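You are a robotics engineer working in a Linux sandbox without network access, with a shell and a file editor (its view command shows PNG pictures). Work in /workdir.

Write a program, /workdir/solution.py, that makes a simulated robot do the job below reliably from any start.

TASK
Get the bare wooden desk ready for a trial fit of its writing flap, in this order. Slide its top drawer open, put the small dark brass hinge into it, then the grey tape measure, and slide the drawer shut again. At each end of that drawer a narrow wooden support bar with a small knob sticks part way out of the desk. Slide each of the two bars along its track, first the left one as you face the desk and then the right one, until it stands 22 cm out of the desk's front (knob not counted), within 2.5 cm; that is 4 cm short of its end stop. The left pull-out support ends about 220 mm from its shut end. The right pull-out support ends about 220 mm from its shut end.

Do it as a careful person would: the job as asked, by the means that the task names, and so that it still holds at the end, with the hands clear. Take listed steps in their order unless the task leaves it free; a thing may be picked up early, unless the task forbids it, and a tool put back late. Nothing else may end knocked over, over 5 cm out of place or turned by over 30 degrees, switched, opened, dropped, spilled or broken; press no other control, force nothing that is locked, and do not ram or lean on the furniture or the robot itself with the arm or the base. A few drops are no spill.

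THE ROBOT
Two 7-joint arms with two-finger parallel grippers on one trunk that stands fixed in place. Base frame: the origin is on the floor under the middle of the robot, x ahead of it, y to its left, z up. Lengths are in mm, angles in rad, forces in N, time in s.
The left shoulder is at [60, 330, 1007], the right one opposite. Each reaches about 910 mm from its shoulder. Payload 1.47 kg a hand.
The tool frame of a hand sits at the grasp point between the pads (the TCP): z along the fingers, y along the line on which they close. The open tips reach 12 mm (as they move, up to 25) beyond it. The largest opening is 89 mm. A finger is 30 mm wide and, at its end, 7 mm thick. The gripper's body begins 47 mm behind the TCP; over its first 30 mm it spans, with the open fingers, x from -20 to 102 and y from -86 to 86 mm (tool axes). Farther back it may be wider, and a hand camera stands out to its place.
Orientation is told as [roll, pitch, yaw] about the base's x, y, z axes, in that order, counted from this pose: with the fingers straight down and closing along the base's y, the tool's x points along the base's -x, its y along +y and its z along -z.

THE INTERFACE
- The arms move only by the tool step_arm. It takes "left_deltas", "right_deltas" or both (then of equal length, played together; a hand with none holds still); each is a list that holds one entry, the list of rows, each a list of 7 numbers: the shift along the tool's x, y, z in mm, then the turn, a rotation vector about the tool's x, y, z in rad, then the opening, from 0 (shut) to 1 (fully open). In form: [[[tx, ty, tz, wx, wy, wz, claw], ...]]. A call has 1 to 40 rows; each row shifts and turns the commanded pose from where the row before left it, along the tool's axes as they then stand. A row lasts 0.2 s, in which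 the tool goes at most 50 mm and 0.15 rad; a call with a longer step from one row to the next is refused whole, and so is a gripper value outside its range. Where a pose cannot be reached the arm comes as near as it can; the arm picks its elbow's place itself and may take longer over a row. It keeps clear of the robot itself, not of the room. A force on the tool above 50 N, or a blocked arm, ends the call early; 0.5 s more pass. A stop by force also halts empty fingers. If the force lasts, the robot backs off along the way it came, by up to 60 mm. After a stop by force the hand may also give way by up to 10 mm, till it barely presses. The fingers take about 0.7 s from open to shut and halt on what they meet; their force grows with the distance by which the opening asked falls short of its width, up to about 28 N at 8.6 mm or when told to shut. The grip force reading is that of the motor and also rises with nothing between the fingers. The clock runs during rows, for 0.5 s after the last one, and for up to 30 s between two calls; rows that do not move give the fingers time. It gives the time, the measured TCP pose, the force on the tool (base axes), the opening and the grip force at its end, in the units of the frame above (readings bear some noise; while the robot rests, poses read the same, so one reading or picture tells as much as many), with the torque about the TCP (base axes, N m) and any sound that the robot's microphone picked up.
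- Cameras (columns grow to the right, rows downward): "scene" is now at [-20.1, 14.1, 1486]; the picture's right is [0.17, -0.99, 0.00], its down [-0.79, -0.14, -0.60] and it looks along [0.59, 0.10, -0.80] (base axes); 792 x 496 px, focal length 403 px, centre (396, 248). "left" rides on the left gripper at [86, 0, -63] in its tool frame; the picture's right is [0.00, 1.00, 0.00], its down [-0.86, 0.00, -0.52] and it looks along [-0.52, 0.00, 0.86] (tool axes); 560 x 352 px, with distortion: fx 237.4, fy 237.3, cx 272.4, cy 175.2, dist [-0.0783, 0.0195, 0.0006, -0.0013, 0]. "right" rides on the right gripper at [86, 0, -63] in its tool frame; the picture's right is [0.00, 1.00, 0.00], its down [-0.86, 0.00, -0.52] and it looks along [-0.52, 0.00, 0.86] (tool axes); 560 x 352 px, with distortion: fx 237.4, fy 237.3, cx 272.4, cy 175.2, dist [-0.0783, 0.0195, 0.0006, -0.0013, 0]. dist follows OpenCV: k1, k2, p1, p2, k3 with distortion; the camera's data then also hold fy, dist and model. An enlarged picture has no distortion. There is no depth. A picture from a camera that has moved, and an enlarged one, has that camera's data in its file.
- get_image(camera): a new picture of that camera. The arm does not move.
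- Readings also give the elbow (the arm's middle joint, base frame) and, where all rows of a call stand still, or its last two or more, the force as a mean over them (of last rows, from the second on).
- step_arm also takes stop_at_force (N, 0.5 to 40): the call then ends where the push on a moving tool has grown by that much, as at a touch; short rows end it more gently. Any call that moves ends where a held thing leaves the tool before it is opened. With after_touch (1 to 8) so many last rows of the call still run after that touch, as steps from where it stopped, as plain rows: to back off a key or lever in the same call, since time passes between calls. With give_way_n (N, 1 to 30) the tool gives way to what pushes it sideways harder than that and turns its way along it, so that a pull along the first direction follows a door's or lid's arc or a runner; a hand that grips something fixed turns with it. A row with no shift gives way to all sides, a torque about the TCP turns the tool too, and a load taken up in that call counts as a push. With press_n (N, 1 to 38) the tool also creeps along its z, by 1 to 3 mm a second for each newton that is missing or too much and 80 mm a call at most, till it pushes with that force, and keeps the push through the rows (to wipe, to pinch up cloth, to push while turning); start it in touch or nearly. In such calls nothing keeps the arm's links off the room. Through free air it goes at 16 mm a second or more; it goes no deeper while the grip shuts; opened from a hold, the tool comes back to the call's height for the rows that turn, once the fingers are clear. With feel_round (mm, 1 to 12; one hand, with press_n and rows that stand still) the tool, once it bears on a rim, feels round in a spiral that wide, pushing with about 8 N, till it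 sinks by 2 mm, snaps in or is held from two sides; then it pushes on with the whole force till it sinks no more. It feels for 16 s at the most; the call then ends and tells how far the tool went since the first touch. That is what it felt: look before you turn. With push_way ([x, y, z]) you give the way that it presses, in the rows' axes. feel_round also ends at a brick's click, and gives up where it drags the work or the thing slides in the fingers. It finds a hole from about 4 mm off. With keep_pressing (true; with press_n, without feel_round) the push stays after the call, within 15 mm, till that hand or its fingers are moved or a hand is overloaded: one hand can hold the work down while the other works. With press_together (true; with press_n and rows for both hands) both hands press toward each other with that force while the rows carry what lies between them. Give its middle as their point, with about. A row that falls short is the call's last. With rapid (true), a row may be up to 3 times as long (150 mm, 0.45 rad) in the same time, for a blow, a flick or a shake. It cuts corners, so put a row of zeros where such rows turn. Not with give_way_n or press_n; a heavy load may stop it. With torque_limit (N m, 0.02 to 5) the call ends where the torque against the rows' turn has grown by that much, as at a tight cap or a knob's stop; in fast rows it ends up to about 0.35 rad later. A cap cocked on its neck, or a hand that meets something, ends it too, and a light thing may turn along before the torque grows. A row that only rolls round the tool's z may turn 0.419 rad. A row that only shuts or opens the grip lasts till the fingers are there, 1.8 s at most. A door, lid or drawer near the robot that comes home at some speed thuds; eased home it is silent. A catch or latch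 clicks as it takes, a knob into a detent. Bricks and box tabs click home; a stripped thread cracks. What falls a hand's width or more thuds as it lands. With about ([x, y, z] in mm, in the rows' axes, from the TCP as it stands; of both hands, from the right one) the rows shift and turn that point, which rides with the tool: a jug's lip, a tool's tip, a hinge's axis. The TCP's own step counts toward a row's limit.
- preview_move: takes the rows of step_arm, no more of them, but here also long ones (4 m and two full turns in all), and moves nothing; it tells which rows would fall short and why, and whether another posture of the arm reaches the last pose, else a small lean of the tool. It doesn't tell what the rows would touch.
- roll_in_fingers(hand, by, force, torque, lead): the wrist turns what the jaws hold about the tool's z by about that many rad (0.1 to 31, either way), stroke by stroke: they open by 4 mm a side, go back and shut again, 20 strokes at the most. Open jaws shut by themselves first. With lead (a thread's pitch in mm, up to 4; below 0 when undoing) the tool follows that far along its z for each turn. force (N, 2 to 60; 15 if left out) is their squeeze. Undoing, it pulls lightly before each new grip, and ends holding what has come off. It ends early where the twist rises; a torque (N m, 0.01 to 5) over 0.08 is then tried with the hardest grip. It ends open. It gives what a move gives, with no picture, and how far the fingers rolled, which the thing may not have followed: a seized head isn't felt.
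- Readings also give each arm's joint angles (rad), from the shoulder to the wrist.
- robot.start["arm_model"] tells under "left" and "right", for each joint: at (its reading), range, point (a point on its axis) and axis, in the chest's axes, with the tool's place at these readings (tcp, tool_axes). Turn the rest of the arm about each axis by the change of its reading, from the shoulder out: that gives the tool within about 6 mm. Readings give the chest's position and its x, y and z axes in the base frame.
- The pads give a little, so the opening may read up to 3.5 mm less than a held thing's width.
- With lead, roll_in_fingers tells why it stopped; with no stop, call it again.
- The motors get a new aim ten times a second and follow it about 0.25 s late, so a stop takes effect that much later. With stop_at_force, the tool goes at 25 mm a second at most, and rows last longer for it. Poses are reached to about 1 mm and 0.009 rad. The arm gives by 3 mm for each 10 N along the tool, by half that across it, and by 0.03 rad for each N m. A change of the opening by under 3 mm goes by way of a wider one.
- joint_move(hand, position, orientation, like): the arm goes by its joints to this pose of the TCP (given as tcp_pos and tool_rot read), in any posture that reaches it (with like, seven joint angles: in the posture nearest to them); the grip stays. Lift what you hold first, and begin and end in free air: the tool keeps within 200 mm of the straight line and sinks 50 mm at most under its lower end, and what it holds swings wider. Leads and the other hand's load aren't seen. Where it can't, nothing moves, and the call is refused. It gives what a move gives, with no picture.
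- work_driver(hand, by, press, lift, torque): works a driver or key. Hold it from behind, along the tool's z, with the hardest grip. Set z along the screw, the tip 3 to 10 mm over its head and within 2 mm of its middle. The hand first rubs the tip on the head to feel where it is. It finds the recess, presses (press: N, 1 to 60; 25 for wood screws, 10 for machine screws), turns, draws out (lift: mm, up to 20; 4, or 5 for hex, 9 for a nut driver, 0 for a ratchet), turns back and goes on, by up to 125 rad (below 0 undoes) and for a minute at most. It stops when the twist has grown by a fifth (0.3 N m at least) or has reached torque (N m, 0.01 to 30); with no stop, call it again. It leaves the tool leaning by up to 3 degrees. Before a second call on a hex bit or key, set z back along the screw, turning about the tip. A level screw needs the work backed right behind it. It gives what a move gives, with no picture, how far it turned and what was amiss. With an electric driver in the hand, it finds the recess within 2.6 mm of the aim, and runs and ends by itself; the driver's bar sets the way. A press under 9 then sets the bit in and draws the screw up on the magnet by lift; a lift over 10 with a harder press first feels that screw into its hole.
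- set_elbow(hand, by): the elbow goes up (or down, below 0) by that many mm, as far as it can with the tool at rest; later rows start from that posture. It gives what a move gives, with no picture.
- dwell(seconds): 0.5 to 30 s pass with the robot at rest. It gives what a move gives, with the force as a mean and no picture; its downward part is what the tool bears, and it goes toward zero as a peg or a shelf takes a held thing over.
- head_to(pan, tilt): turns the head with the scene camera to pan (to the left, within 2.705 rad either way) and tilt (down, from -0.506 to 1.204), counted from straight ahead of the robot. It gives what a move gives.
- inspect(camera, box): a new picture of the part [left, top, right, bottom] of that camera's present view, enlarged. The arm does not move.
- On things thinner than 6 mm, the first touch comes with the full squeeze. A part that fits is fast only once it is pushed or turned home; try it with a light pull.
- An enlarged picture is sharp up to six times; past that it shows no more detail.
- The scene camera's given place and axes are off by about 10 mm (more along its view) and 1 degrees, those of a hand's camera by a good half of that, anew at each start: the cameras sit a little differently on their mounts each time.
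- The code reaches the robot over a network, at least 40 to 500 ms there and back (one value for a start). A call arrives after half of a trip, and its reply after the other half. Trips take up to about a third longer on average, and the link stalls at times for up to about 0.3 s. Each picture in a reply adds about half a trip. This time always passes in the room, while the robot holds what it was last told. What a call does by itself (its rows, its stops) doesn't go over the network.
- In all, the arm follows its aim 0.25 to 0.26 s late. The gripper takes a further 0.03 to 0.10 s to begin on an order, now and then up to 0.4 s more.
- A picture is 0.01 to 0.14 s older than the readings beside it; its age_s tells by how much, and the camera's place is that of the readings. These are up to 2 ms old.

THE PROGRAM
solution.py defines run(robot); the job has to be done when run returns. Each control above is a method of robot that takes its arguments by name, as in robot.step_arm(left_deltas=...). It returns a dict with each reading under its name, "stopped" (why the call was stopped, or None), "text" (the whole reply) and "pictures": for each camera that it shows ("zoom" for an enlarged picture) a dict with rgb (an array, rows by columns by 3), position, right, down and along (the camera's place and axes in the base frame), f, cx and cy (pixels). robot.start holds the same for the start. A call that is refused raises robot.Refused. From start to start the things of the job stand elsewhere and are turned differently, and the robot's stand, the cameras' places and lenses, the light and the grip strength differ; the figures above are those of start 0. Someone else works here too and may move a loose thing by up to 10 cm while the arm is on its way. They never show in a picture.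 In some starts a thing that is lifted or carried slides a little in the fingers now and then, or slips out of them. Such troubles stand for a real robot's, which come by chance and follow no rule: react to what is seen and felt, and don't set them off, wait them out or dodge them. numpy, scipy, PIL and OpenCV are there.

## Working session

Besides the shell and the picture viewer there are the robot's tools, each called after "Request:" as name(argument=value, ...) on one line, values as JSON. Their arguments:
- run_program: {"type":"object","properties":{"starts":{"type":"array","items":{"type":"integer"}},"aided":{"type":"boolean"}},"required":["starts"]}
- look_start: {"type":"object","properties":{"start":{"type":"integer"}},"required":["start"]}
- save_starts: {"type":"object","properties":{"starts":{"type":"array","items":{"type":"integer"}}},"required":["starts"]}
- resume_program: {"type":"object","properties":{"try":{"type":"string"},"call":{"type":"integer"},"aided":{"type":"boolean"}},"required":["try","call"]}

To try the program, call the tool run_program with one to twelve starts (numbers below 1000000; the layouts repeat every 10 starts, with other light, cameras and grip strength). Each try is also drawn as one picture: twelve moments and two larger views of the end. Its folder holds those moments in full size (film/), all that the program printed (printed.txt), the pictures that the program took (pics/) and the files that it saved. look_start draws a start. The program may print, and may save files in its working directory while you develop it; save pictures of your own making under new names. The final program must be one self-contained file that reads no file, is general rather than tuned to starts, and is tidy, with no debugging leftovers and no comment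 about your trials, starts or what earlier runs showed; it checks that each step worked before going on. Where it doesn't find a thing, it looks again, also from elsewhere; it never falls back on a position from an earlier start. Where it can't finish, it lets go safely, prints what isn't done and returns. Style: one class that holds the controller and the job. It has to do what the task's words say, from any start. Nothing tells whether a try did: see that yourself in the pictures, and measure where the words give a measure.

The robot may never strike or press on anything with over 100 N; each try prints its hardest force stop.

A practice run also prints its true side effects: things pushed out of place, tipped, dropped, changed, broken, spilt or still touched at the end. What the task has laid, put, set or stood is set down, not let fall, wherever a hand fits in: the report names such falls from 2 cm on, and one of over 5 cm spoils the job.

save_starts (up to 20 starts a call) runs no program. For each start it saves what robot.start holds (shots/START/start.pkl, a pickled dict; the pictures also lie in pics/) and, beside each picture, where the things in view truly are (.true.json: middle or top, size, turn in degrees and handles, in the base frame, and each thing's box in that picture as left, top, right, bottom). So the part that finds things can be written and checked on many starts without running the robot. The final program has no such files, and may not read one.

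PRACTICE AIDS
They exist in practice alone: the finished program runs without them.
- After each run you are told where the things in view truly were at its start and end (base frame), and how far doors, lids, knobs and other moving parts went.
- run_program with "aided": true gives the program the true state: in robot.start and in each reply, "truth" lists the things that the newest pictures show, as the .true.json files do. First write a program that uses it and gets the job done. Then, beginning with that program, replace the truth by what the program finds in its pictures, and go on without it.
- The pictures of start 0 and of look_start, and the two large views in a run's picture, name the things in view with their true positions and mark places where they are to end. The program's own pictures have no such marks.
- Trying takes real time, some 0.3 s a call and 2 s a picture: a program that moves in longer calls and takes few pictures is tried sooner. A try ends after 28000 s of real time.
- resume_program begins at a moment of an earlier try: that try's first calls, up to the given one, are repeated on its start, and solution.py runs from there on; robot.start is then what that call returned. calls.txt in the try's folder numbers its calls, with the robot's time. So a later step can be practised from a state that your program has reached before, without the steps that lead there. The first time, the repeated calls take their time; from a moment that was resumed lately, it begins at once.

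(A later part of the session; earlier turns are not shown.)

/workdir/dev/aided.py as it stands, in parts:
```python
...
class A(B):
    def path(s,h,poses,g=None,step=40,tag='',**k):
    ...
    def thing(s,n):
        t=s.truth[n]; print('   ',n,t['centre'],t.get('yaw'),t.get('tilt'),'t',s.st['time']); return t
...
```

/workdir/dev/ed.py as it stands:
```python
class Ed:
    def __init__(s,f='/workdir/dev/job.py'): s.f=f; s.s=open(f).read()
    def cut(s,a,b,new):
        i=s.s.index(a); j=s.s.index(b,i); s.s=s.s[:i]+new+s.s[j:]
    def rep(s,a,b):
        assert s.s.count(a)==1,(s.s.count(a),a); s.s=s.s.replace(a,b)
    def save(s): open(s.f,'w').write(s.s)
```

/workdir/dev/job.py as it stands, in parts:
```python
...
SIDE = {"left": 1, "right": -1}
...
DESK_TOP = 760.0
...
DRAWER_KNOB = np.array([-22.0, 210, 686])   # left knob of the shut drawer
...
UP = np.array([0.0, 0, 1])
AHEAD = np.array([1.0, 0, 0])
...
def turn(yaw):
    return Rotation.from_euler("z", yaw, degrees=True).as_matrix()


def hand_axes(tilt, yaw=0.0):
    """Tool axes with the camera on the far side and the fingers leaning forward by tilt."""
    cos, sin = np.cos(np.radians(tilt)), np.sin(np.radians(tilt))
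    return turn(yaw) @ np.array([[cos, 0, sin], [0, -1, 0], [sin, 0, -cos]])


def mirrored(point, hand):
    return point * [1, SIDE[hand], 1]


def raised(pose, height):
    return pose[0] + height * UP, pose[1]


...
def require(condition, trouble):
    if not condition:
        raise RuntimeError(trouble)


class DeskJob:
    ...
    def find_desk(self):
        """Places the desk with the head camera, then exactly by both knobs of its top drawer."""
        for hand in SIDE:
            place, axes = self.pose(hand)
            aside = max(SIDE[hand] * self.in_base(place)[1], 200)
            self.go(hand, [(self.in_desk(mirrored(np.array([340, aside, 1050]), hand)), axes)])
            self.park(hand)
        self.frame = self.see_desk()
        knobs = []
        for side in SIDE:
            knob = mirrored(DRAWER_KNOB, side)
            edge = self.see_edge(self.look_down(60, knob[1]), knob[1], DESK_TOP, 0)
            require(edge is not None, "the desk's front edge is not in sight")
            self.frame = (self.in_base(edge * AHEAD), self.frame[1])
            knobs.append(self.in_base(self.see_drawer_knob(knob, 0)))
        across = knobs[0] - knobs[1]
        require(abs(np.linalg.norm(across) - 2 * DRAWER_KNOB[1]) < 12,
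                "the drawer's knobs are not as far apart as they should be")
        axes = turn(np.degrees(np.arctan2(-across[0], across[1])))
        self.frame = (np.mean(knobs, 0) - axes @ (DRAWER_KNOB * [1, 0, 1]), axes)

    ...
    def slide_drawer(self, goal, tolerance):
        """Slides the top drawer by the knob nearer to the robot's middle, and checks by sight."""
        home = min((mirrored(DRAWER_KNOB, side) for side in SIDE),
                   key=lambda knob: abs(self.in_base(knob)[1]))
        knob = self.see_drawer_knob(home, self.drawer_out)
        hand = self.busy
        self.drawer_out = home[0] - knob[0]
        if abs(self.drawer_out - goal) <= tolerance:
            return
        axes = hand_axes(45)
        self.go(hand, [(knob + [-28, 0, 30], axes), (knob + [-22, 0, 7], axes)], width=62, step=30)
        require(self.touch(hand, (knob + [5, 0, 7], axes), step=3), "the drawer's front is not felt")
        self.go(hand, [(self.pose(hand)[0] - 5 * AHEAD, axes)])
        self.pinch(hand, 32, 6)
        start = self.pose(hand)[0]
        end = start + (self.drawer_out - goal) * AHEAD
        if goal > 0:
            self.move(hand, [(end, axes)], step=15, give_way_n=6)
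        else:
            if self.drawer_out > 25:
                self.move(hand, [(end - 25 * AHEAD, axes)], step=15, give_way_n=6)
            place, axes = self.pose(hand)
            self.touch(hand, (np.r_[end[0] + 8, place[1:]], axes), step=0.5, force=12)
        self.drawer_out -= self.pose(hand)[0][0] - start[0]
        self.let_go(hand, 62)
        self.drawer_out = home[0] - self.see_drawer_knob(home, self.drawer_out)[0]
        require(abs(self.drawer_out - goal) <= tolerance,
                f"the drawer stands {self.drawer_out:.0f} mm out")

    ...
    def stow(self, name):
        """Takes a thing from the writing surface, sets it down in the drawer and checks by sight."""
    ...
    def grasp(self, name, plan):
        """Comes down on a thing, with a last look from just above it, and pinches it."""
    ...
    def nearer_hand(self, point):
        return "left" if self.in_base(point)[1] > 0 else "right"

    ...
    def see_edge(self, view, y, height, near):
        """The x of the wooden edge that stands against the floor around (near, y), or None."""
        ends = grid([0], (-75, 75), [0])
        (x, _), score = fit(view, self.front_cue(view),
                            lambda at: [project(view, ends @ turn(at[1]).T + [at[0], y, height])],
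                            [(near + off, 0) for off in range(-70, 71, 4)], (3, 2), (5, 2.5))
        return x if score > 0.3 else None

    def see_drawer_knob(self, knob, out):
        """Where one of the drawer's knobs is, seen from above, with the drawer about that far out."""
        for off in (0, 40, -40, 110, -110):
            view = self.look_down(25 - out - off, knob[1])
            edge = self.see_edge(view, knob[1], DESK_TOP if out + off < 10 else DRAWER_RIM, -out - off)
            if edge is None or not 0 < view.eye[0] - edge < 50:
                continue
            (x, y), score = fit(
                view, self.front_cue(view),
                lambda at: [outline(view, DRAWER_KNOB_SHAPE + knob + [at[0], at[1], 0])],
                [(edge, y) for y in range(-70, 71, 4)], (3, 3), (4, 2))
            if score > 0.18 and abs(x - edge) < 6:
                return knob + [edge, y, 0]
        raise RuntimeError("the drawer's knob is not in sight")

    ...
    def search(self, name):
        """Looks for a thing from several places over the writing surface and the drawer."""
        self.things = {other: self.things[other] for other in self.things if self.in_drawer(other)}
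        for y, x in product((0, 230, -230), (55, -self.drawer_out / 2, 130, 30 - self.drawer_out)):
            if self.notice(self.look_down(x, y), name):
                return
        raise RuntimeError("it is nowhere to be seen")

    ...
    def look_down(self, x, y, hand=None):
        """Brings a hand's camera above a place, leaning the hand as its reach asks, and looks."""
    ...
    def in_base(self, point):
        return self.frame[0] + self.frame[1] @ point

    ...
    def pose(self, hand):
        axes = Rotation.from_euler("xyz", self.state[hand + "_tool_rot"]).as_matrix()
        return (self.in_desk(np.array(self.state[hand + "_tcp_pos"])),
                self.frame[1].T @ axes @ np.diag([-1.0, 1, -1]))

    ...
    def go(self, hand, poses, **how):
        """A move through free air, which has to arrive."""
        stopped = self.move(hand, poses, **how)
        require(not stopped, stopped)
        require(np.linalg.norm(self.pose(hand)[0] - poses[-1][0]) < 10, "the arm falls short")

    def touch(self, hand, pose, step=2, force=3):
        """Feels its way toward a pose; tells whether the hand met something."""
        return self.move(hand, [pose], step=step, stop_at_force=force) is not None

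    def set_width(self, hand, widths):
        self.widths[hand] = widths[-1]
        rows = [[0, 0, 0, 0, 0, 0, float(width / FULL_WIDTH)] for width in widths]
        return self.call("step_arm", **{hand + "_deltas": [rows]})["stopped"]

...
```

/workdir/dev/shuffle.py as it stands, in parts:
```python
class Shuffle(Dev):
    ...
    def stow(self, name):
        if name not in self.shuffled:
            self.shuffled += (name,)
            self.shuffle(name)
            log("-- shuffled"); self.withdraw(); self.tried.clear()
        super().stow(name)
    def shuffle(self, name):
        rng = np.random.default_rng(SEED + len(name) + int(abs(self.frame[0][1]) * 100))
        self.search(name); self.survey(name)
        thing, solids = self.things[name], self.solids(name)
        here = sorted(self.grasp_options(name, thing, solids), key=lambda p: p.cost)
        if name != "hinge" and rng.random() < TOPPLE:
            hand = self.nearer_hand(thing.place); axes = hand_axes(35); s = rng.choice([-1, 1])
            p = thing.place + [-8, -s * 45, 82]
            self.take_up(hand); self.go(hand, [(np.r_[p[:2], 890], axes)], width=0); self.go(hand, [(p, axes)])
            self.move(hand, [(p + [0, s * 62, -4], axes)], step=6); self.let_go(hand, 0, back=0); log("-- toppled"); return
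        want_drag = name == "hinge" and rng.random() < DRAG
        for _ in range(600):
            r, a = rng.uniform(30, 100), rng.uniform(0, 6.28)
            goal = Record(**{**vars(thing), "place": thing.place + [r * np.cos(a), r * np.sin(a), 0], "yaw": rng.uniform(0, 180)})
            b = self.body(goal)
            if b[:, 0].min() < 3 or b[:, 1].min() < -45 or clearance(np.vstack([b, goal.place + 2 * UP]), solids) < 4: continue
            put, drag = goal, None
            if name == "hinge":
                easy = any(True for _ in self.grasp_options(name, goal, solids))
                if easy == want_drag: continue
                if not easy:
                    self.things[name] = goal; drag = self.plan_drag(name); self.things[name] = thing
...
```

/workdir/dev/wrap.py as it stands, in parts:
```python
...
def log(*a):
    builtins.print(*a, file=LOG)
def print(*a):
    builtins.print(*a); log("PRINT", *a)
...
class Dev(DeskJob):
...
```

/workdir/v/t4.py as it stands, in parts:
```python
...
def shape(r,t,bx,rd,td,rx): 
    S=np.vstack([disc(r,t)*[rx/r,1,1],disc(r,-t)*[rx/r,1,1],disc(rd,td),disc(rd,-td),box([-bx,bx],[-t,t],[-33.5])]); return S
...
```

```bash
cd /workdir && cat > v/brief.py <<'EOF'
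import sys,re
for d in sys.argv[1:]:
    print('#####',d); L=open(d+'/log.txt').read().split('\n'); on=False; last=None
    for i,l in enumerate(L):
        if l.startswith('== put the hinge'): on=True
        if l.startswith('== shut'): on=False
        if 'heard' in l: print('   HEARD',l[:60],l[l.index("['heard"):])
        if not on: continue
        if l.startswith('=='): name='hinge' if 'hinge' in l else 'tape'; continue
        if l.startswith('--') or l.startswith('PRINT') or 'plan' in l or 'reachable' in l and 'False' in l or 'REFUSED' in l: print(l[:150].replace("'",''))
        elif 'pic ' in l: pic=l.split()[1]; grasp='grasp' in l
        elif 'see '+name in l:
            m=re.findall(r'\[([^\]]*)\]',l)
            if len(m)==2:
                a,b=[[float(x) for x in k.split()] for k in m]; e=((a[0]-b[0])**2+(a[1]-b[1])**2)**.5
                ya=float(re.search(r'yaw (\S+)',l)[1]); yb=float(l.split('] ')[-1].split()[0]); dy=(ya-yb+90)%180-90
                if grasp or e>3.5 or abs(dy)>3 or 'weak' in l or a[2]<700: print('  p'+pic,'G' if grasp else ' ',l[8:150].replace(' measure',''))
        elif 'pinch' in l or 'drag_clear' in l and 'let_go' not in l or 'limit' in l or 'left the tool' in l: print('  ',l[:135])
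EOF
python v/brief.py runs/016_start4[0-7]
```

```text
##### runs/016_start40
-- goal [119.5  73.7 760. ] 131 
  p10 G hinge [ 90.7  90.4 760. ] yaw 180 h5 s0.58  true [ 90.7  90.1 762. ] 180 tilt 0
    49 t88 grasp/pinch/set_width l [ 92.   89.8 786.6] tilt 20 yaw 1 w49.7 F [0.  0.3 3.8]  
-- shuffled
    plan {cost: 16.4, hand: left, tilt: 20, yaw: -49.4, size: 50, lift: 20}
  p14 G hinge [119.8  73.1 760. ] yaw 130 h5 s0.64  true [119.4  73.7 762. ] 131 tilt 0
    69 t129 grasp/pinch/set_width l [121.1  73.3 786.6] tilt 20 yaw -49 w49.9 F [-1.   0.8  3.8]  
  p15   hinge [-100.8   74.4  642. ] yaw -1 h5 s0.70  true [-99.2  75.3 645. ] 179 tilt 0
-- goal [117.4  76.1 760. ] 141 
  p18 G tape [ 91.2   0.5 760. ] yaw 0 h67 s0.89  true [ 90.    0.1 793. ] 180 tilt 1
    91 t165 grasp/pinch/set_width l [ 88.    1.7 804.9] tilt 12 yaw 1 w32.2 F [-0.6 -0.1  0.1]  
-- shuffled
    plan {cost: 9.8, hand: left, tilt: 12, yaw: -39.3, size: 32, lift: 20}
  p21 G tape [117.5  76.6 760. ] yaw 141 h67 s0.89  true [116.8  77.2 793. ] 141 tilt 1
   109 t200 grasp/pinch/set_width l [116.2  77.1 803.4] tilt 12 yaw -39 w32.0 F [-1.2  0.1  0. ]  
  p22   tape [-80.8 171.7 642. ] yaw 180 h67 s0.93  true [-79.5 171.6 676. ] 180 tilt 1
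##### runs/016_start41
-- goal [160.7  52.6 760. ] 27 drag
  p10 G hinge [ 29.2  57.1 760. ] yaw 115 h5 s0.17 (weak) true [ 31.8  55.6 762. ] -155 tilt 0
PRINT Trying to put the hinge into the drawer: it is no longer there.
    plan {cost: 27.4, hand: left, tilt: 50, yaw: 25.0, size: 50, lift: 20}
  p14 G hinge [ 32.6  56.1 760. ] yaw 25 h5 s0.71  true [ 31.8  55.6 762. ] -155 tilt 0
    64 t131 grasp/pinch/set_width l [ 23.3  51.8 786. ] tilt 50 yaw 25 w50.1 F [-0.8  0.   4.2]  
  p15   hinge [-67.   57.4 642. ] yaw -1 h5 s0.72  true [-67.3  55.1 645. ] 179 tilt 0
-- goal [ 45.4  -7.6 760. ] 140 
  p18 G tape [ 91.5  -0.9 760. ] yaw -0 h67 s0.91  true [ 89.7  -1.6 793. ] -180 tilt 1
    86 t177 grasp/pinch/set_width l [ 90.8  -0.9 802.9] tilt 20 yaw -1 w31.8 F [ 0.3 -0.9  0.3]  
-- shuffled
    plan {cost: 13.3, hand: left, tilt: 12, yaw: -41.0, size: 32, lift: 20}
  p21 G tape [ 43.8  -6.9 760. ] yaw 140 h67 s0.92  true [ 42.7  -5.6 793. ] 139 tilt 1
   104 t218 grasp/pinch/set_width l [ 41.1  -5.7 805.1] tilt 12 yaw -40 w31.8 F [0.1 0.4 0.6]  
  p22   tape [-108.5  -37.6  642. ] yaw -1 h67 s0.88  true [-108.2  -39.7  676. ] 180 tilt 1
   HEARD 123 t272 slide_drawer/touch r [ -31.6 -211.8  694. ] tilt 44 ['heard: thud']
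##### runs/016_start42
-- goal [171.6  31.2 760. ] 119 drag
  p10 G hinge [ 90.8  90.  760. ] yaw 1 h5 s0.60  true [ 89.9  90.  762. ] 180 tilt 0
    50 t90 grasp/pinch/set_width l [ 82.2  89.9 786.4] tilt 50 yaw 0 w49.5 F [-0.9 -0.1  3.9]  
-- shuffled
    plan None
    70 t129 stow/stow/drag_clear l [164.3  44.  885.7] tilt 45 yaw -30 w0.0 F [ 0.2 -0.5  0. ]  
    71 t133 stow/drag_clear/touch l [163.6  44.  801.6] tilt 45 yaw -30 w0.0 F [-0.8 -0.4  0.4]  
    72 t135 stow/drag_clear/touch l [164.5  44.1 795.1] tilt 45 yaw -30 w0.0 F [ 0.  -0.2  0.3] stopped in row 5 (left hand): touch; the c
    73 t138 stow/stow/drag_clear l [126.3  81.9 790.2] tilt 46 yaw -30 w0.0 F [ 0.9 -1.9  6. ]  
    76 t142 drag_clear/survey/look_down l [ 64.9  -0.4 884.2] tilt 40 yaw 0 w88.9 F [-0.3  0.1  0. ]  
    78 t145 drag_clear/survey/look_down l [103.7  65.5 884.3] tilt 40 yaw -0 w88.9 F [ 1.  -0.9  0.2]  
    plan {cost: 53.3, hand: left, tilt: 50, yaw: -63.5, size: 50, lift: 20}
  p16 G hinge [142.   66.5 760. ] yaw 117 h5 s0.62  true [144.5  68.1 762. ] 117 tilt 0
    86 t159 grasp/pinch/set_width l [138.1  74.  786.2] tilt 50 yaw -63 w50.2 F [-0.4 -0.1  3.4]  
  p17   hinge [-70.  68. 642.] yaw -2 h5 s0.68  true [-70.1  69.8 645. ] 180 tilt 0
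-- toppled
-- shuffled
    plan {cost: 4.7, hand: left, tilt: 20, yaw: -2.8, size: 32, lift: 20}
  p22 G tape [ 90.   43.8 760. ] yaw -2 h67 s0.91  true [ 88.  45. 793.] 177 tilt 1
   119 t221 grasp/pinch/set_width l [ 87.2  43.7 803.9] tilt 20 yaw -1 w31.9 F [ 0.   0.7 -0.2]  
  p23   tape [-97.  -29.9 642. ] yaw -0 h67 s0.89  true [-98.  -29.2 676. ] 180 tilt 1
##### runs/016_start43
-- goal [139.3  97.7 760. ] 8 
  p10 G hinge [ 90.6  88.9 760. ] yaw 180 h5 s0.58  true [ 90.9  90.3 762. ] 180 tilt 0
    52 t95 grasp/pinch/set_width l [ 92.3  88.5 786.6] tilt 20 yaw -0 w50.3 F [-1.6  0.2  4.2]  
-- shuffled
    plan {cost: 7.6, hand: left, tilt: 20, yaw: 7.1, size: 50, lift: 20}
  p14 G hinge [139.7  96.7 760. ] yaw 8 h5 s0.61  true [138.9  97.3 762. ] -172 tilt 0
    75 t141 grasp/pinch/set_width l [141.9  97.2 786.6] tilt 20 yaw 8 w49.9 F [-1.6  0.4  4.1]  
  p15   hinge [-102.1   94.   642. ] yaw -1 h5 s0.69  true [-100.    96.6  645. ] 180 tilt 0
-- toppled
-- shuffled
    plan {cost: 0.1, hand: left, tilt: 12, yaw: -0.4, size: 32, lift: 20}
  p20 G tape [ 90.7  46.9 760. ] yaw -0 h67 s0.90  true [ 89.6  46.3 793. ] 180 tilt 1
   111 t210 grasp/pinch/set_width l [ 89.7  48.1 804.5] tilt 12 yaw -0 w31.8 F [0.9 0.9 0.3]  
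  p21   tape [-111.   -6.  642.] yaw 0 h67 s0.91  true [-108.7   -6.4  676. ] -180 tilt 1
   HEARD 130 t262 slide_drawer/touch l [-30.9 211.  692.8] tilt 44 ya ['heard: thud']
##### runs/016_start44
-- goal [147.7  51.8 760. ] 178 drag
  p10 G hinge [ 91.2  88.  760. ] yaw 0 h5 s0.62  true [ 90.1  88.6 762. ] 180 tilt 0
    54 t108 grasp/pinch/set_width l [ 81.7  88.5 786.1] tilt 50 yaw 0 w49.7 F [ 0.7 -0.3  2.1]  
-- shuffled
    plan None
    74 t149 stow/stow/drag_clear r [132.4  63.4 885.6] tilt 60 yaw 0 w0.0 F [ 0.  -0.4  0.5]  
    75 t154 stow/drag_clear/touch r [133.5  64.9 798. ] tilt 60 yaw 0 w0.0 F [ 0.  -0.1  0.6]  
    76 t156 stow/drag_clear/touch r [132.7  64.  788.8] tilt 60 yaw -0 w0.0 F [0.2 0.9 0.2] stopped in row 8 (right hand): touch; the comm
    77 t158 stow/stow/drag_clear r [115.3  81.5 790. ] tilt 61 yaw -1 w0.0 F [ 0.9 -1.2  7.2]  
    80 t162 drag_clear/survey/look_down r [ 65.8   0.1 888.2] tilt 40 yaw -0 w88.7 F [-0.8 -0.2  0.6]  
    85 t176 drag_clear/survey/look_down l [ 99.7  85.9 884.3] tilt 40 yaw -0 w89.1 F [-1.1 -0.3 -0.3]  
    plan None
PRINT Trying to put the hinge into the drawer: there is no room to grasp it yet.
    plan None
    97 t200 stow/stow/drag_clear r [117.8  81.  885.4] tilt 60 yaw -0 w0.0 F [ 0.4 -0.1 -0.3]  
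    98 t204 stow/drag_clear/touch r [118.3  81.4 799.2] tilt 60 yaw 0 w0.0 F [-0.2  0.2 -0.1]  
    99 t207 stow/drag_clear/touch r [116.8  80.8 788.7] tilt 60 yaw 0 w0.0 F [0.5 0.2 1.6] stopped in row 9 (right hand): touch; the comma
   100 t208 stow/stow/drag_clear r [117.9 100.1 787.5] tilt 61 yaw 0 w0.0 F [-0.2 -0.3  4.8]  
   103 t213 drag_clear/survey/look_down r [ 67.2  -0.5 885.8] tilt 40 yaw -0 w88.8 F [ 0.6 -0.7 -0.7]  
   108 t228 drag_clear/survey/look_down l [105.5 100.8 885.9] tilt 40 yaw -0 w89.1 F [-0.7  0.6  0. ]  
    plan {cost: 21.1, hand: left, tilt: 50, yaw: -3.1, size: 50, lift: 20}
  p21 G hinge [127.9  92.5 760. ] yaw -2 h5 s0.62  true [126.1  93.2 762. ] 178 tilt 0
   116 t243 grasp/pinch/set_width l [119.2  92.7 786.3] tilt 50 yaw -2 w49.8 F [0.  0.4 2.1]  
  p22   hinge [-68.   96.2 642. ] yaw -2 h5 s0.68  true [-70.9  96.6 645. ] 180 tilt 0
-- goal [ 77.6  41.  760. ] 31 
  p25 G tape [ 90.4  -3.8 760. ] yaw -0 h67 s0.91  true [ 89.1  -4.4 793. ] 180 tilt 1
   138 t288 grasp/pinch/set_width r [ 88.6  -3.6 803.1] tilt 30 yaw -1 w32.4 F [-0.1 -0.3  0.6]  
-- shuffled
    plan {cost: 16.7, hand: right, tilt: 30, yaw: 30.8, size: 32, lift: 20}
  p28 G tape [ 76.9  42.  760. ] yaw 31 h67 s0.89  true [ 75.1  40.6 793. ] -149 tilt 1
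   156 t329 grasp/pinch/set_width r [ 73.9  39.8 803.1] tilt 30 yaw 31 w32.0 F [-0.4  0.   0.8]  
  p29   tape [-73.7   2.7 642. ] yaw 180 h67 s0.89  true [-76.9   1.6 676. ] 180 tilt 1
##### runs/016_start45
-- goal [114.1  58.  760. ] 154 drag
  p10 G hinge [ 91.4  92.1 760. ] yaw 181 h5 s0.54  true [ 90.7  91.7 762. ] 180 tilt 0
    47 t81 grasp/pinch/set_width l [ 83.   91.4 786.1] tilt 50 yaw 0 w49.7 F [-0.5 -0.7  2.2]  
-- shuffled
    plan {cost: 51.1, hand: left, tilt: 60, yaw: -28.0, size: 50, lift: 20}
  p14 G hinge [115.5  62.7 760. ] yaw 152 h5 s0.58  true [114.6  64.1 762. ] 153 tilt 0
    72 t130 grasp/pinch/set_width l [105.3  69.7 784.5] tilt 60 yaw -28 w50.0 F [-0.2  1.4  3.5]  
  p15   hinge [-72.1  56.6 642. ] yaw 0 h5 s0.64  true [-70.3  59.9 645. ] -179 tilt 0
-- goal [107.8  73.9 760. ] 26 
  p18 G tape [ 92.    1.5 760. ] yaw 1 h67 s0.91  true [ 89.7   1.7 793. ] 180 tilt 1
    94 t166 grasp/pinch/set_width l [ 90.4   1.1 804.2] tilt 20 yaw 1 w31.9 F [ 0.   0.7 -0.2]  
-- shuffled
    plan {cost: 10.7, hand: left, tilt: 20, yaw: 26.8, size: 32, lift: 20}
  p21 G tape [107.3  73.  760. ] yaw 27 h67 s0.93  true [104.7  72.7 793. ] -153 tilt 1
   112 t200 grasp/pinch/set_width l [104.5  71.5 803. ] tilt 20 yaw 27 w32.2 F [-0.3 -0.3  0.6]  
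  p22   tape [-99.7 155.2 642. ] yaw 180 h67 s0.87  true [-99.3 155.8 676. ] 180 tilt 1
##### runs/016_start46
-- goal [106.6 141.5 760. ] 177 drag
  p10 G hinge [ 90.   89.9 760. ] yaw 181 h5 s0.62  true [ 90.2  89.5 762. ] 180 tilt 0
    47 t81 grasp/pinch/set_width l [ 90.   91.6 787.4] tilt 30 yaw 1 w50.0 F [0.1 1.3 3.2]  
-- shuffled
    plan None
    67 t115 stow/stow/drag_clear l [112.6 135.7 884.9] tilt 30 yaw 0 w0.0 F [ 0.9  0.3 -0.3]  
    68 t119 stow/drag_clear/touch l [111.6 135.1 803.1] tilt 30 yaw -0 w0.0 F [-0.1 -0.7 -0.6]  
    69 t122 stow/drag_clear/touch l [112.2 135.5 791.2] tilt 30 yaw -0 w0.0 F [-0.8  0.9  1.1] stopped in row 9 (left hand): touch; the co
    70 t123 stow/stow/drag_clear l [112.4 117.6 791.1] tilt 30 yaw 0 w0.0 F [-0.2  2.9  5.8]  
    73 t127 drag_clear/survey/look_down l [ 62.7   3.3 882.1] tilt 40 yaw -0 w88.7 F [0.1 0.  0.3]  
    75 t129 drag_clear/survey/look_down l [ 85.8 118.3 886.5] tilt 40 yaw 0 w88.7 F [-0.4  0.8 -0.5]  
    plan {cost: 22.6, hand: left, tilt: 30, yaw: -0.8, size: 50, lift: 20}
PRINT Trying to put the hinge into the drawer: it is no longer there.
    plan {cost: 10.4, hand: left, tilt: 12, yaw: -17.6, size: 50, lift: 20}
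  p20 G hinge [ 33.7 138.6 760. ] yaw 163 h5 s0.66  true [ 33.7 137.5 762. ] 163 tilt 0
    98 t167 grasp/pinch/set_width l [ 35.8 139.4 785.6] tilt 12 yaw -17 w50.0 F [-1.1  0.4  2.7]  
  p21   hinge [-110.7  142.2  642. ] yaw -0 h5 s0.77  true [-110.9  141.2  645. ] 179 tilt 0
-- toppled
-- shuffled
    plan {cost: 9.1, hand: left, tilt: 30, yaw: -0.5, size: 32, lift: 20}
  p26 G tape [ 92.   48.4 760. ] yaw -1 h67 s0.91  true [ 90.2  47.5 793. ] 179 tilt 1
   131 t225 grasp/pinch/set_width l [ 88.4  49.1 805. ] tilt 30 yaw -1 w32.0 F [-0.9  1.1  0.4]  
  p27   tape [-76.7  47.6 642. ] yaw 0 h67 s0.88  true [-77.8  45.4 676. ] 180 tilt 1
##### runs/016_start47
-- goal [136.   72.8 760. ] 23 drag
  p10 G hinge [ 90.4  88.9 760. ] yaw 181 h5 s0.66  true [ 89.9  90.  762. ] 180 tilt 0
    54 t109 grasp/pinch/set_width l [ 83.7  89.8 786.3] tilt 50 yaw 1 w50.1 F [-0.8  0.9  2.2]  
-- shuffled
    plan None
    77 t163 stow/stow/drag_clear l [121.8  78.  883. ] tilt 45 yaw -15 w0.0 F [-0.2  1.   0.7]  
    78 t168 stow/drag_clear/touch l [124.9  80.6 801.3] tilt 45 yaw -15 w0.0 F [ 0.  -0.2  0. ]  
    79 t171 stow/drag_clear/touch l [122.6  79.1 792.6] tilt 45 yaw -15 w0.0 F [-0.5  0.1  1.7] stopped in row 8 (left hand): touch; the c
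    80 t173 stow/stow/drag_clear l [123.  116.5 792.4] tilt 46 yaw -15 w0.0 F [ 0.7 -2.   5.1]  
    86 t189 drag_clear/survey/look_down r [ 66.1  -3.9 883.7] tilt 40 yaw -0 w88.7 F [-0.4 -1.1  0.1]  
    91 t202 drag_clear/survey/look_down l [103.6 120.5 890.5] tilt 40 yaw 0 w89.0 F [ 1.2 -0.1 -0.6]  
    plan {cost: 42.4, hand: left, tilt: 50, yaw: 21.2, size: 50, lift: 20}
  p16 G hinge [129.7 113.9 760. ] yaw 21 h5 s0.64  true [128.1 114.8 762. ] -159 tilt 0
    99 t216 grasp/pinch/set_width l [122.  111.3 786.3] tilt 50 yaw 21 w49.7 F [0.4 0.2 2.4]  
  p17   hinge [-71.  115.1 642. ] yaw -0 h5 s0.69  true [-72.2 115.8 645. ] 179 tilt 0
-- goal [ 39.8  77.3 760. ] 171 
  p20 G tape [ 89.3  -0.2 760. ] yaw 0 h67 s0.93  true [ 89.5  -0.  793. ] 180 tilt 1
   121 t261 grasp/pinch/set_width r [ 85.2   1.1 804.1] tilt 30 yaw 1 w32.0 F [ 0.   0.2 -0.5]  
-- shuffled
    plan {cost: 6.3, hand: left, tilt: 20, yaw: -9.1, size: 32, lift: 20}
  p23 G tape [ 43.3  77.7 760. ] yaw 171 h67 s0.89  true [ 41.   77.7 793. ] 170 tilt 1
   142 t312 grasp/pinch/set_width l [ 41.4  77.1 804. ] tilt 20 yaw -9 w32.0 F [-0.4  0.5 -0.6]  
  p24   tape [-95.7  21.3 642. ] yaw 180 h67 s0.86  true [-96.6  20.9 676. ] 179 tilt 1
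```

```bash
cd /workdir && python - <<'EOF'
import sys; sys.path.insert(0,'dev')
from ed import Ed
e=Ed()
e.cut('''        for side in SIDE:
            knob = mirrored(DRAWER_KNOB, side)''','''        across = knobs''','''        for hand in SIDE:
            knob = mirrored(DRAWER_KNOB, hand)
            edge = self.see_edge(self.look_down(60, knob[1], hand), knob[1], DESK_TOP, 0)
            require(edge is not None, "the desk's front edge is not in sight")
            self.frame = (self.in_base(edge * AHEAD), self.frame[1])
            knobs.append(self.in_base(self.see_drawer_knob(hand, knob, 0)))
''')
e.rep('''        knob = self.see_drawer_knob(home, self.drawer_out)
        hand = self.busy
''','''        hand = self.nearer_hand(home)
        knob = self.see_drawer_knob(hand, home, self.drawer_out)
''')
e.rep("self.see_drawer_knob(home, self.drawer_out)[0]","self.see_drawer_knob(hand, home, self.drawer_out)[0]")
e.rep("def see_drawer_knob(self, knob, out):","def see_drawer_knob(self, hand, knob, out):")
e.rep("self.look_down(25 - out - off, knob[1])","self.look_down(25 - out - off, knob[1], hand)")
e.save()
e=Ed('/workdir/dev/shuffle.py')
e.cut('''            hand = self.nearer_hand(thing.place); axes = hand_axes(35)''','''        want_drag''','''            p = here[0]; self.grasp(name, p); hand = p.hand; place, axes = self.pose(hand)
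            roll = turn(rng.uniform(-25, 25)) @ Rotation.from_euler("x", 42 * (-1 if hand == "left" else 1), degrees=True).as_matrix()
            q = (place + [-15, 45, 25], roll @ axes)
            self.go(hand, [raised((place, axes), 30), q]); self.touch(hand, raised(q, -45), force=4); self.carrying = False
            self.set_width(hand, [89]); place, axes = self.pose(hand); self.go(hand, [(place - 60 * axes[:, 2] + 30 * UP, axes), (place + [0, 0, 110], p.pose[1])])
            log("-- toppled"); return
''')
e.rep('''"yaw": rng.uniform(0, 180)})''','''"yaw": rng.uniform(*YAWS)})''')
e.rep('''        super().stow(name)
''','''        super().stow(name)
    def grasp_options(self, name, thing, solids):
        for p in super().grasp_options(name, thing, solids):
            if SECOND and not self.shuffling and p.size == thing.shape.grips[0][1] and thing.shape.height != 34: p.cost += 45
            yield p
    shuffling = False
''')
e.rep("            self.shuffle(name)\n","            self.shuffling = True\n            try: self.shuffle(name)\n            finally: self.shuffling = False\n")
e.save()
EOF
cat > dev/yawed.py <<'EOF'


class Yawed:
    """Practice scaffold: tells all readings in a base frame turned by some degrees."""
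    def __init__(self, robot, yaw):
        self.robot, self.R, self.Refused = robot, turn(yaw), robot.Refused
        self.start = self.out(robot.start)
    def out(self, r):
        r = dict(r); r.pop("truth", None)
        for h in SIDE:
            if h + "_tcp_pos" in r:
                r[h + "_tcp_pos"] = (self.R @ r[h + "_tcp_pos"]).tolist()
                r[h + "_tool_rot"] = (Rotation.from_matrix(self.R) * Rotation.from_euler("xyz", r[h + "_tool_rot"])).as_euler("xyz").tolist()
        r["pictures"] = {c: {**p, **{k: (self.R @ p[k]).tolist() for k in ("position", "right", "down", "along")}} for c, p in (r.get("pictures") or {}).items()}
        return r
    def __getattr__(self, name):
        return lambda **a: self.out(getattr(self.robot, name)(**a))

def run(robot):
    Dev(Yawed(robot, 9 if robot.start["left_tcp_pos"][1] > 330 else -9)).run()
EOF
cat > v/scores.py <<'EOF'
import sys,re,collections,numpy as np
S=collections.defaultdict(list)
for d in sys.argv[1:]:
    for l in open(d+'/log.txt'):
        m=re.match(r'\s+fit (\w+) \[([^\]]*)\] (\S+)',l)
        if m: S[m[1]].append((float(m[3]),d[-11:],[float(x) for x in m[2].split()]))
for k,L in S.items():
    L.sort(); print(k,len(L),'median',L[len(L)//2][0],[(a,b) for a,b,c in L[:3]])
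o=[c[0] for a,b,c in S['see_bar_knob'] if c[0]<150]; print('bar first look',np.percentile(o,[0,10,50,90,100]), 'lateral',np.percentile([c[1] for a,b,c in S['see_bar_knob']],[0,10,50,90,100]))
EOF
python v/scores.py runs/01[3-6]*; (cat dev/job.py dev/wrap.py dev/shuffle.py; echo "SEED,DRAG,TOPPLE,SECOND,YAWS=2,0,.5,True,(50,130)") > solution.py; python -c "import solution"; rm -f log.txt
```

```text
see_desk 24 median 0.68 [(0.6, '016_start44'), (0.61, '015_start38'), (0.62, '013_start20')]
calibrate 530 median 0.69 [(0.25, '015_start37'), (0.26, '014_start27'), (0.27, '015_start38')]
see_edge 192 median 0.49 [(0.39, '014_start23'), (0.39, '016_start45'), (0.4, '016_start43')]
see_drawer_knob 144 median 0.39 [(0.25, '014_start23'), (0.26, '015_start30'), (0.27, '014_start23')]
see_bar_knob 96 median 0.45 [(0.33, '015_start34'), (0.34, '014_start28'), (0.34, '015_start33')]
bar first look [ 96.6   98.92 100.8  102.   102.6 ] lateral [-3.1  -1.8  -0.45  1.45  2.8 ]
```

Request:
run_program(starts=[50,51,52,53,55,58,60,63], aided=true)

```text
start 50: the program ran to its end; ended at 372 s after 171 calls; force stops 0; side effects: none; picture: runs/017_start50/film.png
truly, at the start (base frame, mm): top desk drawer middle [811.0, 212.0, 670.0], slid to 0.0 (shut 0.0, open 300.0); brass hinge middle [721.0, 302.0, 762.0], turned 180.0 degrees; tape measure middle [730.0, 212.0, 793.0], turned 180.0 degrees; left pull-out support middle [749.0, 600.0, 686.0], slid to 100.0 (shut 0.0, open 260.0); right pull-out support middle [749.0, -176.0, 686.0], slid to 100.0 (shut 0.0, open 260.0); dusty shelf board middle [745.0, 12.0, 764.0], turned -89.0 degrees; steel parts dish middle [745.0, 462.0, 781.0], turned 180.0 degrees
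truly, at the end (base frame, mm): top desk drawer middle [811.0, 212.0, 670.0], slid to 0.0 (shut 0.0, open 300.0); left pull-out support middle [630.0, 600.0, 686.0], slid to 219.1 (shut 0.0, open 260.0); right pull-out support middle [630.0, -176.0, 686.0], slid to 219.1 (shut 0.0, open 260.0)
truly, parts that move: top desk drawer slides from 0 (shut) to 300 (open) mm: 0 at the start, 0 to 238.4 on the way, 0 at the end; left pull-out support slides from 0 (shut) to 260 (open) mm: 100 at the start, 100 to 219.1 on the way, 219.1 at the end; right pull-out support slides from 0 (shut) to 260 (open) mm: 100 at the start, 100 to 219.1 on the way, 219.1 at the end; second desk drawer slides from 0 (shut) to 300 (open) mm: 0 at the start, 0 to 0 on the way, 0 at the end; third desk drawer slides from 0 (shut) to 300 (open) mm: 0 at the start, 0 to 0 on the way, 0 at the end
Trying to put the tape measure into the drawer: it has been moved.
The left bar stands 220 mm out.
The right bar stands 220 mm out.
The job is done.

start 51: the program ran to its end; ended at 383 s after 226 calls; force stops 0; side effects: none; picture: runs/017_start51/film.png
truly, at the start (base frame, mm): top desk drawer middle [883.0, 150.0, 670.0], slid to 0.0 (shut 0.0, open 300.0); brass hinge middle [793.0, 240.0, 762.0], turned 180.0 degrees; tape measure middle [802.0, 150.0, 793.0], turned 180.0 degrees; left pull-out support middle [821.0, 538.0, 686.0], slid to 100.0 (shut 0.0, open 260.0); right pull-out support middle [821.0, -238.0, 686.0], slid to 100.0 (shut 0.0, open 260.0)
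truly, at the end (base frame, mm): top desk drawer middle [645.0, 150.0, 670.0], slid to 237.5 (shut 0.0, open 300.0); brass hinge middle [604.0, 242.0, 645.0], turned -90.0 degrees; inside of the top desk drawer top [645.0, 150.0, 642.0], turned 180.0 degrees; tape measure middle [756.0, 145.0, 793.0], turned -126.0 degrees; left pull-out support middle [821.0, 538.0, 686.0], slid to 100.0 (shut 0.0, open 260.0); right pull-out support middle [821.0, -238.0, 686.0], slid to 100.0 (shut 0.0, open 260.0)
truly, parts that move: top desk drawer slides from 0 (shut) to 300 (open) mm: 0 at the start, 0 to 237.5 on the way, 237.5 at the end; left pull-out support slides from 0 (shut) to 260 (open) mm: 100 at the start, 100 to 100 on the way, 100 at the end; right pull-out support slides from 0 (shut) to 260 (open) mm: 100 at the start, 100 to 100 on the way, 100 at the end; second desk drawer slides from 0 (shut) to 300 (open) mm: 0 at the start, 0 to 0 on the way, 0 at the end; third desk drawer slides from 0 (shut) to 300 (open) mm: 0 at the start, 0 to 0 on the way, 0 at the end
Trying to put the tape measure into the drawer: it has been moved.
Trying to put the tape measure into the drawer: it has been moved.
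Trying to put the tape measure into the drawer: it has been moved.
Trying to put the tape measure into the drawer: it has been moved.
Trying to put the tape measure into the drawer: it has been moved.
Trying to put the tape measure into the drawer: it has been moved.
Trying to put the tape measure into the drawer: it has been moved.
Trying to put the tape measure into the drawer: it has been moved.
Trying to put the tape measure into the drawer: it has been moved.
Trying to put the tape measure into the drawer: it has been moved.
Not done: put the tape measure into the drawer; shut the top drawer; slide the left bar out; slide the right bar out.

start 52: the program ran to its end; ended at 315 s after 156 calls; force stops 0; side effects: none; picture: runs/017_start52/film.png
truly, at the start (base frame, mm): top desk drawer middle [861.0, 64.0, 670.0], slid to 0.0 (shut 0.0, open 300.0); brass hinge middle [771.0, 154.0, 762.0], turned 180.0 degrees; tape measure middle [780.0, 64.0, 793.0], turned 180.0 degrees; left pull-out support middle [799.0, 452.0, 686.0], slid to 100.0 (shut 0.0, open 260.0); right pull-out support middle [799.0, -324.0, 686.0], slid to 100.0 (shut 0.0, open 260.0); steel parts dish middle [795.0, 314.0, 781.0], turned 180.0 degrees
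truly, at the end (base frame, mm): top desk drawer middle [861.0, 64.0, 670.0], slid to 0.0 (shut 0.0, open 300.0); left pull-out support middle [682.0, 452.0, 686.0], slid to 216.9 (shut 0.0, open 260.0); right pull-out support middle [681.0, -324.0, 686.0], slid to 217.6 (shut 0.0, open 260.0)
truly, parts that move: top desk drawer slides from 0 (shut) to 300 (open) mm: 0 at the start, 0 to 238.2 on the way, 0 at the end; left pull-out support slides from 0 (shut) to 260 (open) mm: 100 at the start, 100 to 216.9 on the way, 216.9 at the end; right pull-out support slides from 0 (shut) to 260 (open) mm: 100 at the start, 100 to 217.6 on the way, 217.6 at the end; second desk drawer slides from 0 (shut) to 300 (open) mm: 0 at the start, 0 to 0 on the way, 0 at the end; third desk drawer slides from 0 (shut) to 300 (open) mm: 0 at the start, 0 to 0 on the way, 0 at the end
Trying to put the tape measure into the drawer: it has slipped out of the fingers.
The left hand is not parked: stopped in row 2 (left hand): the held thing left the tool; the commanded pose is now the measured one.
The left bar stands 220 mm out.
The right bar stands 220 mm out.
The job is done.

start 53: the program ran to its end; ended at 347 s after 171 calls; force stops 0; side effects: none; picture: runs/017_start53/film.png
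truly, at the start (base frame, mm): top desk drawer middle [761.0, -8.0, 670.0], slid to 0.0 (shut 0.0, open 300.0); brass hinge middle [671.0, 82.0, 762.0], turned 180.0 degrees; tape measure middle [680.0, -8.0, 793.0], turned 180.0 degrees; left pull-out support middle [699.0, 380.0, 686.0], slid to 100.0 (shut 0.0, open 260.0); right pull-out support middle [699.0, -396.0, 686.0], slid to 100.0 (shut 0.0, open 260.0); steel parts dish middle [695.0, 242.0, 781.0], turned 180.0 degrees; dusty shelf board middle [695.0, -208.0, 764.0], turned -89.0 degrees
truly, at the end (base frame, mm): top desk drawer middle [761.0, -8.0, 670.0], slid to 0.0 (shut 0.0, open 300.0); left pull-out support middle [578.0, 380.0, 686.0], slid to 221.0 (shut 0.0, open 260.0); right pull-out support middle [580.0, -396.0, 686.0], slid to 219.1 (shut 0.0, open 260.0)
truly, parts that move: top desk drawer slides from 0 (shut) to 300 (open) mm: 0 at the start, 0 to 206.9 on the way, 0 at the end; left pull-out support slides from 0 (shut) to 260 (open) mm: 100 at the start, 100 to 221 on the way, 221 at the end; right pull-out support slides from 0 (shut) to 260 (open) mm: 100 at the start, 100 to 219.1 on the way, 219.1 at the end; second desk drawer slides from 0 (shut) to 300 (open) mm: 0 at the start, 0 to 0 on the way, 0 at the end; third desk drawer slides from 0 (shut) to 300 (open) mm: 0 at the start, 0 to 0 on the way, 0 at the end
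The left bar stands 222 mm out.
The right bar stands 222 mm out.
The job is done.

start 55: the program ran to its end; ended at 390 s after 214 calls; force stops 0; side effects: none; picture: runs/017_start55/film.png
truly, at the start (base frame, mm): top desk drawer middle [861.0, 299.0, 670.0], slid to 0.0 (shut 0.0, open 300.0); brass hinge middle [770.0, 389.0, 762.0], turned 180.0 degrees; tape measure middle [780.0, 299.0, 793.0], turned -180.0 degrees; left pull-out support middle [799.0, 687.0, 686.0], slid to 100.0 (shut 0.0, open 260.0); right pull-out support middle [799.0, -89.0, 686.0], slid to 100.0 (shut 0.0, open 260.0); steel parts dish middle [795.0, 549.0, 781.0], turned -180.0 degrees; dusty shelf board middle [795.0, 99.0, 764.0], turned -89.0 degrees
truly, at the end (base frame, mm): top desk drawer middle [624.0, 299.0, 670.0], slid to 236.3 (shut 0.0, open 300.0); brass hinge middle [590.0, 385.0, 645.0], turned 91.0 degrees; inside of the top desk drawer top [624.0, 299.0, 642.0], turned 180.0 degrees; tape measure middle [755.0, 342.0, 776.0], turned 161.0 degrees; left pull-out support middle [799.0, 687.0, 686.0], slid to 100.0 (shut 0.0, open 260.0); right pull-out support middle [799.0, -89.0, 686.0], slid to 100.0 (shut 0.0, open 260.0)
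truly, parts that move: top desk drawer slides from 0 (shut) to 300 (open) mm: 0 at the start, 0 to 236.3 on the way, 236.3 at the end; left pull-out support slides from 0 (shut) to 260 (open) mm: 100 at the start, 100 to 100 on the way, 100 at the end; right pull-out support slides from 0 (shut) to 260 (open) mm: 100 at the start, 100 to 100 on the way, 100 at the end; second desk drawer slides from 0 (shut) to 300 (open) mm: 0 at the start, 0 to 0 on the way, 0 at the end; third desk drawer slides from 0 (shut) to 300 (open) mm: 0 at the start, 0 to 0 on the way, 0 at the end
Trying to put the tape measure into the drawer: the arm falls short.
Trying to put the tape measure into the drawer: it has been moved.
Trying to put the tape measure into the drawer: it has been moved.
Trying to put the tape measure into the drawer: it has been moved.
Trying to put the tape measure into the drawer: it has been moved.
Trying to put the tape measure into the drawer: it has been moved.
Trying to put the tape measure into the drawer: it has been moved.
Trying to put the tape measure into the drawer: it has been moved.
Trying to put the tape measure into the drawer: it has been moved.
Trying to put the tape measure into the drawer: it has been moved.
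Not done: put the tape measure into the drawer; shut the top drawer; slide the left bar out; slide the right bar out.

start 58: the program ran to its end; ended at 390 s after 205 calls; force stops 0; side effects: none; picture: runs/017_start58/film.png
truly, at the start (base frame, mm): top desk drawer middle [826.0, 100.0, 670.0], slid to 0.0 (shut 0.0, open 300.0); brass hinge middle [736.0, 190.0, 762.0], turned 180.0 degrees; tape measure middle [745.0, 100.0, 793.0], turned 180.0 degrees; left pull-out support middle [764.0, 488.0, 686.0], slid to 100.0 (shut 0.0, open 260.0); right pull-out support middle [764.0, -288.0, 686.0], slid to 100.0 (shut 0.0, open 260.0); steel parts dish middle [760.0, 350.0, 781.0], turned 180.0 degrees; dusty shelf board middle [760.0, -100.0, 764.0], turned -89.0 degrees; dyed sample board middle [975.0, 370.0, 1067.0], turned -87.0 degrees
truly, at the end (base frame, mm): top desk drawer middle [589.0, 100.0, 670.0], slid to 236.8 (shut 0.0, open 300.0); brass hinge middle [685.0, 147.0, 762.0], turned 121.0 degrees; inside of the top desk drawer top [588.0, 100.0, 642.0], turned 180.0 degrees; tape measure middle [745.0, 100.0, 793.0], turned 180.0 degrees; left pull-out support middle [764.0, 488.0, 686.0], slid to 100.0 (shut 0.0, open 260.0); right pull-out support middle [764.0, -288.0, 686.0], slid to 100.0 (shut 0.0, open 260.0)
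truly, parts that move: top desk drawer slides from 0 (shut) to 300 (open) mm: 0 at the start, 0 to 236.8 on the way, 236.8 at the end; left pull-out support slides from 0 (shut) to 260 (open) mm: 100 at the start, 100 to 100 on the way, 100 at the end; right pull-out support slides from 0 (shut) to 260 (open) mm: 100 at the start, 100 to 100 on the way, 100 at the end; second desk drawer slides from 0 (shut) to 300 (open) mm: 0 at the start, 0 to 0 on the way, 0 at the end; third desk drawer slides from 0 (shut) to 300 (open) mm: 0 at the start, 0 to 0 on the way, 0 at the end
Trying to put the hinge into the drawer: it has been moved.
Trying to put the hinge into the drawer: it has been moved.
Trying to put the hinge into the drawer: it has been moved.
Trying to put the hinge into the drawer: it has been moved.
Trying to put the hinge into the drawer: it has been moved.
Trying to put the hinge into the drawer: it has been moved.
Trying to put the hinge into the drawer: it has been moved.
Trying to put the hinge into the drawer: it has been moved.
Trying to put the hinge into the drawer: it has been moved.
Trying to put the hinge into the drawer: it has been moved.
Not done: put the hinge into the drawer; put the tape measure into the drawer; shut the top drawer; slide the left bar out; slide the right bar out.

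start 60: the program ran to its end; ended at 302 s after 157 calls; force stops 0; side effects: none; picture: runs/017_start60/film.png
truly, at the start (base frame, mm): top desk drawer middle [811.0, 212.0, 670.0], slid to 0.0 (shut 0.0, open 300.0); brass hinge middle [721.0, 302.0, 762.0], turned 180.0 degrees; tape measure middle [730.0, 212.0, 793.0], turned 180.0 degrees; left pull-out support middle [749.0, 600.0, 686.0], slid to 100.0 (shut 0.0, open 260.0); right pull-out support middle [749.0, -176.0, 686.0], slid to 100.0 (shut 0.0, open 260.0); steel parts dish middle [745.0, 462.0, 781.0], turned 180.0 degrees; dusty shelf board middle [745.0, 12.0, 764.0], turned -89.0 degrees
truly, at the end (base frame, mm): top desk drawer middle [811.0, 212.0, 670.0], slid to 0.0 (shut 0.0, open 300.0); left pull-out support middle [632.0, 600.0, 686.0], slid to 217.4 (shut 0.0, open 260.0); right pull-out support middle [632.0, -176.0, 686.0], slid to 216.5 (shut 0.0, open 260.0)
truly, parts that move: top desk drawer slides from 0 (shut) to 300 (open) mm: 0 at the start, 0 to 236.5 on the way, 0 at the end; left pull-out support slides from 0 (shut) to 260 (open) mm: 100 at the start, 99.9 to 217.4 on the way, 217.4 at the end; right pull-out support slides from 0 (shut) to 260 (open) mm: 100 at the start, 100 to 216.5 on the way, 216.5 at the end; second desk drawer slides from 0 (shut) to 300 (open) mm: 0 at the start, 0 to 0 on the way, 0 at the end; third desk drawer slides from 0 (shut) to 300 (open) mm: 0 at the start, 0 to 0 on the way, 0 at the end
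Trying to put the tape measure into the drawer: it has slipped out of the fingers.
The left bar stands 219 mm out.
The right bar stands 219 mm out.
The job is done.

start 63: the program ran to its end; ended at 397 s after 198 calls; force stops 0; side effects: none; picture: runs/017_start63/film.png
truly, at the start (base frame, mm): top desk drawer middle [761.0, -8.0, 670.0], slid to 0.0 (shut 0.0, open 300.0); brass hinge middle [671.0, 82.0, 762.0], turned 180.0 degrees; tape measure middle [680.0, -8.0, 793.0], turned 180.0 degrees; left pull-out support middle [699.0, 380.0, 686.0], slid to 100.0 (shut 0.0, open 260.0); right pull-out support middle [699.0, -396.0, 686.0], slid to 100.0 (shut 0.0, open 260.0); steel parts dish middle [695.0, 242.0, 781.0], turned 180.0 degrees; small wooden knob middle [869.0, 61.0, 770.0], turned 180.0 degrees; dusty shelf board middle [695.0, -208.0, 764.0], turned -89.0 degrees; small wooden knob middle [889.0, 1.0, 770.0], turned 180.0 degrees; small wooden knob middle [868.0, -59.0, 770.0], turned 180.0 degrees
truly, at the end (base frame, mm): top desk drawer middle [761.0, -8.0, 670.0], slid to 0.0 (shut 0.0, open 300.0); left pull-out support middle [579.0, 380.0, 686.0], slid to 219.5 (shut 0.0, open 260.0); right pull-out support middle [579.0, -396.0, 686.0], slid to 219.7 (shut 0.0, open 260.0)
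truly, parts that move: top desk drawer slides from 0 (shut) to 300 (open) mm: 0 at the start, 0 to 210 on the way, 0 at the end; left pull-out support slides from 0 (shut) to 260 (open) mm: 100 at the start, 100 to 219.5 on the way, 219.5 at the end; right pull-out support slides from 0 (shut) to 260 (open) mm: 100 at the start, 100 to 219.7 on the way, 219.7 at the end; second desk drawer slides from 0 (shut) to 300 (open) mm: 0 at the start, 0 to 0 on the way, 0 at the end; third desk drawer slides from 0 (shut) to 300 (open) mm: 0 at the start, 0 to 0 on the way, 0 at the end
The right hand is not parked: it found no way there; nothing moved.
Trying to put the tape measure into the drawer: it has been moved.
Trying to put the tape measure into the drawer: it has been moved.
The left bar stands 221 mm out.
The right bar stands 222 mm out.
The job is done.
```

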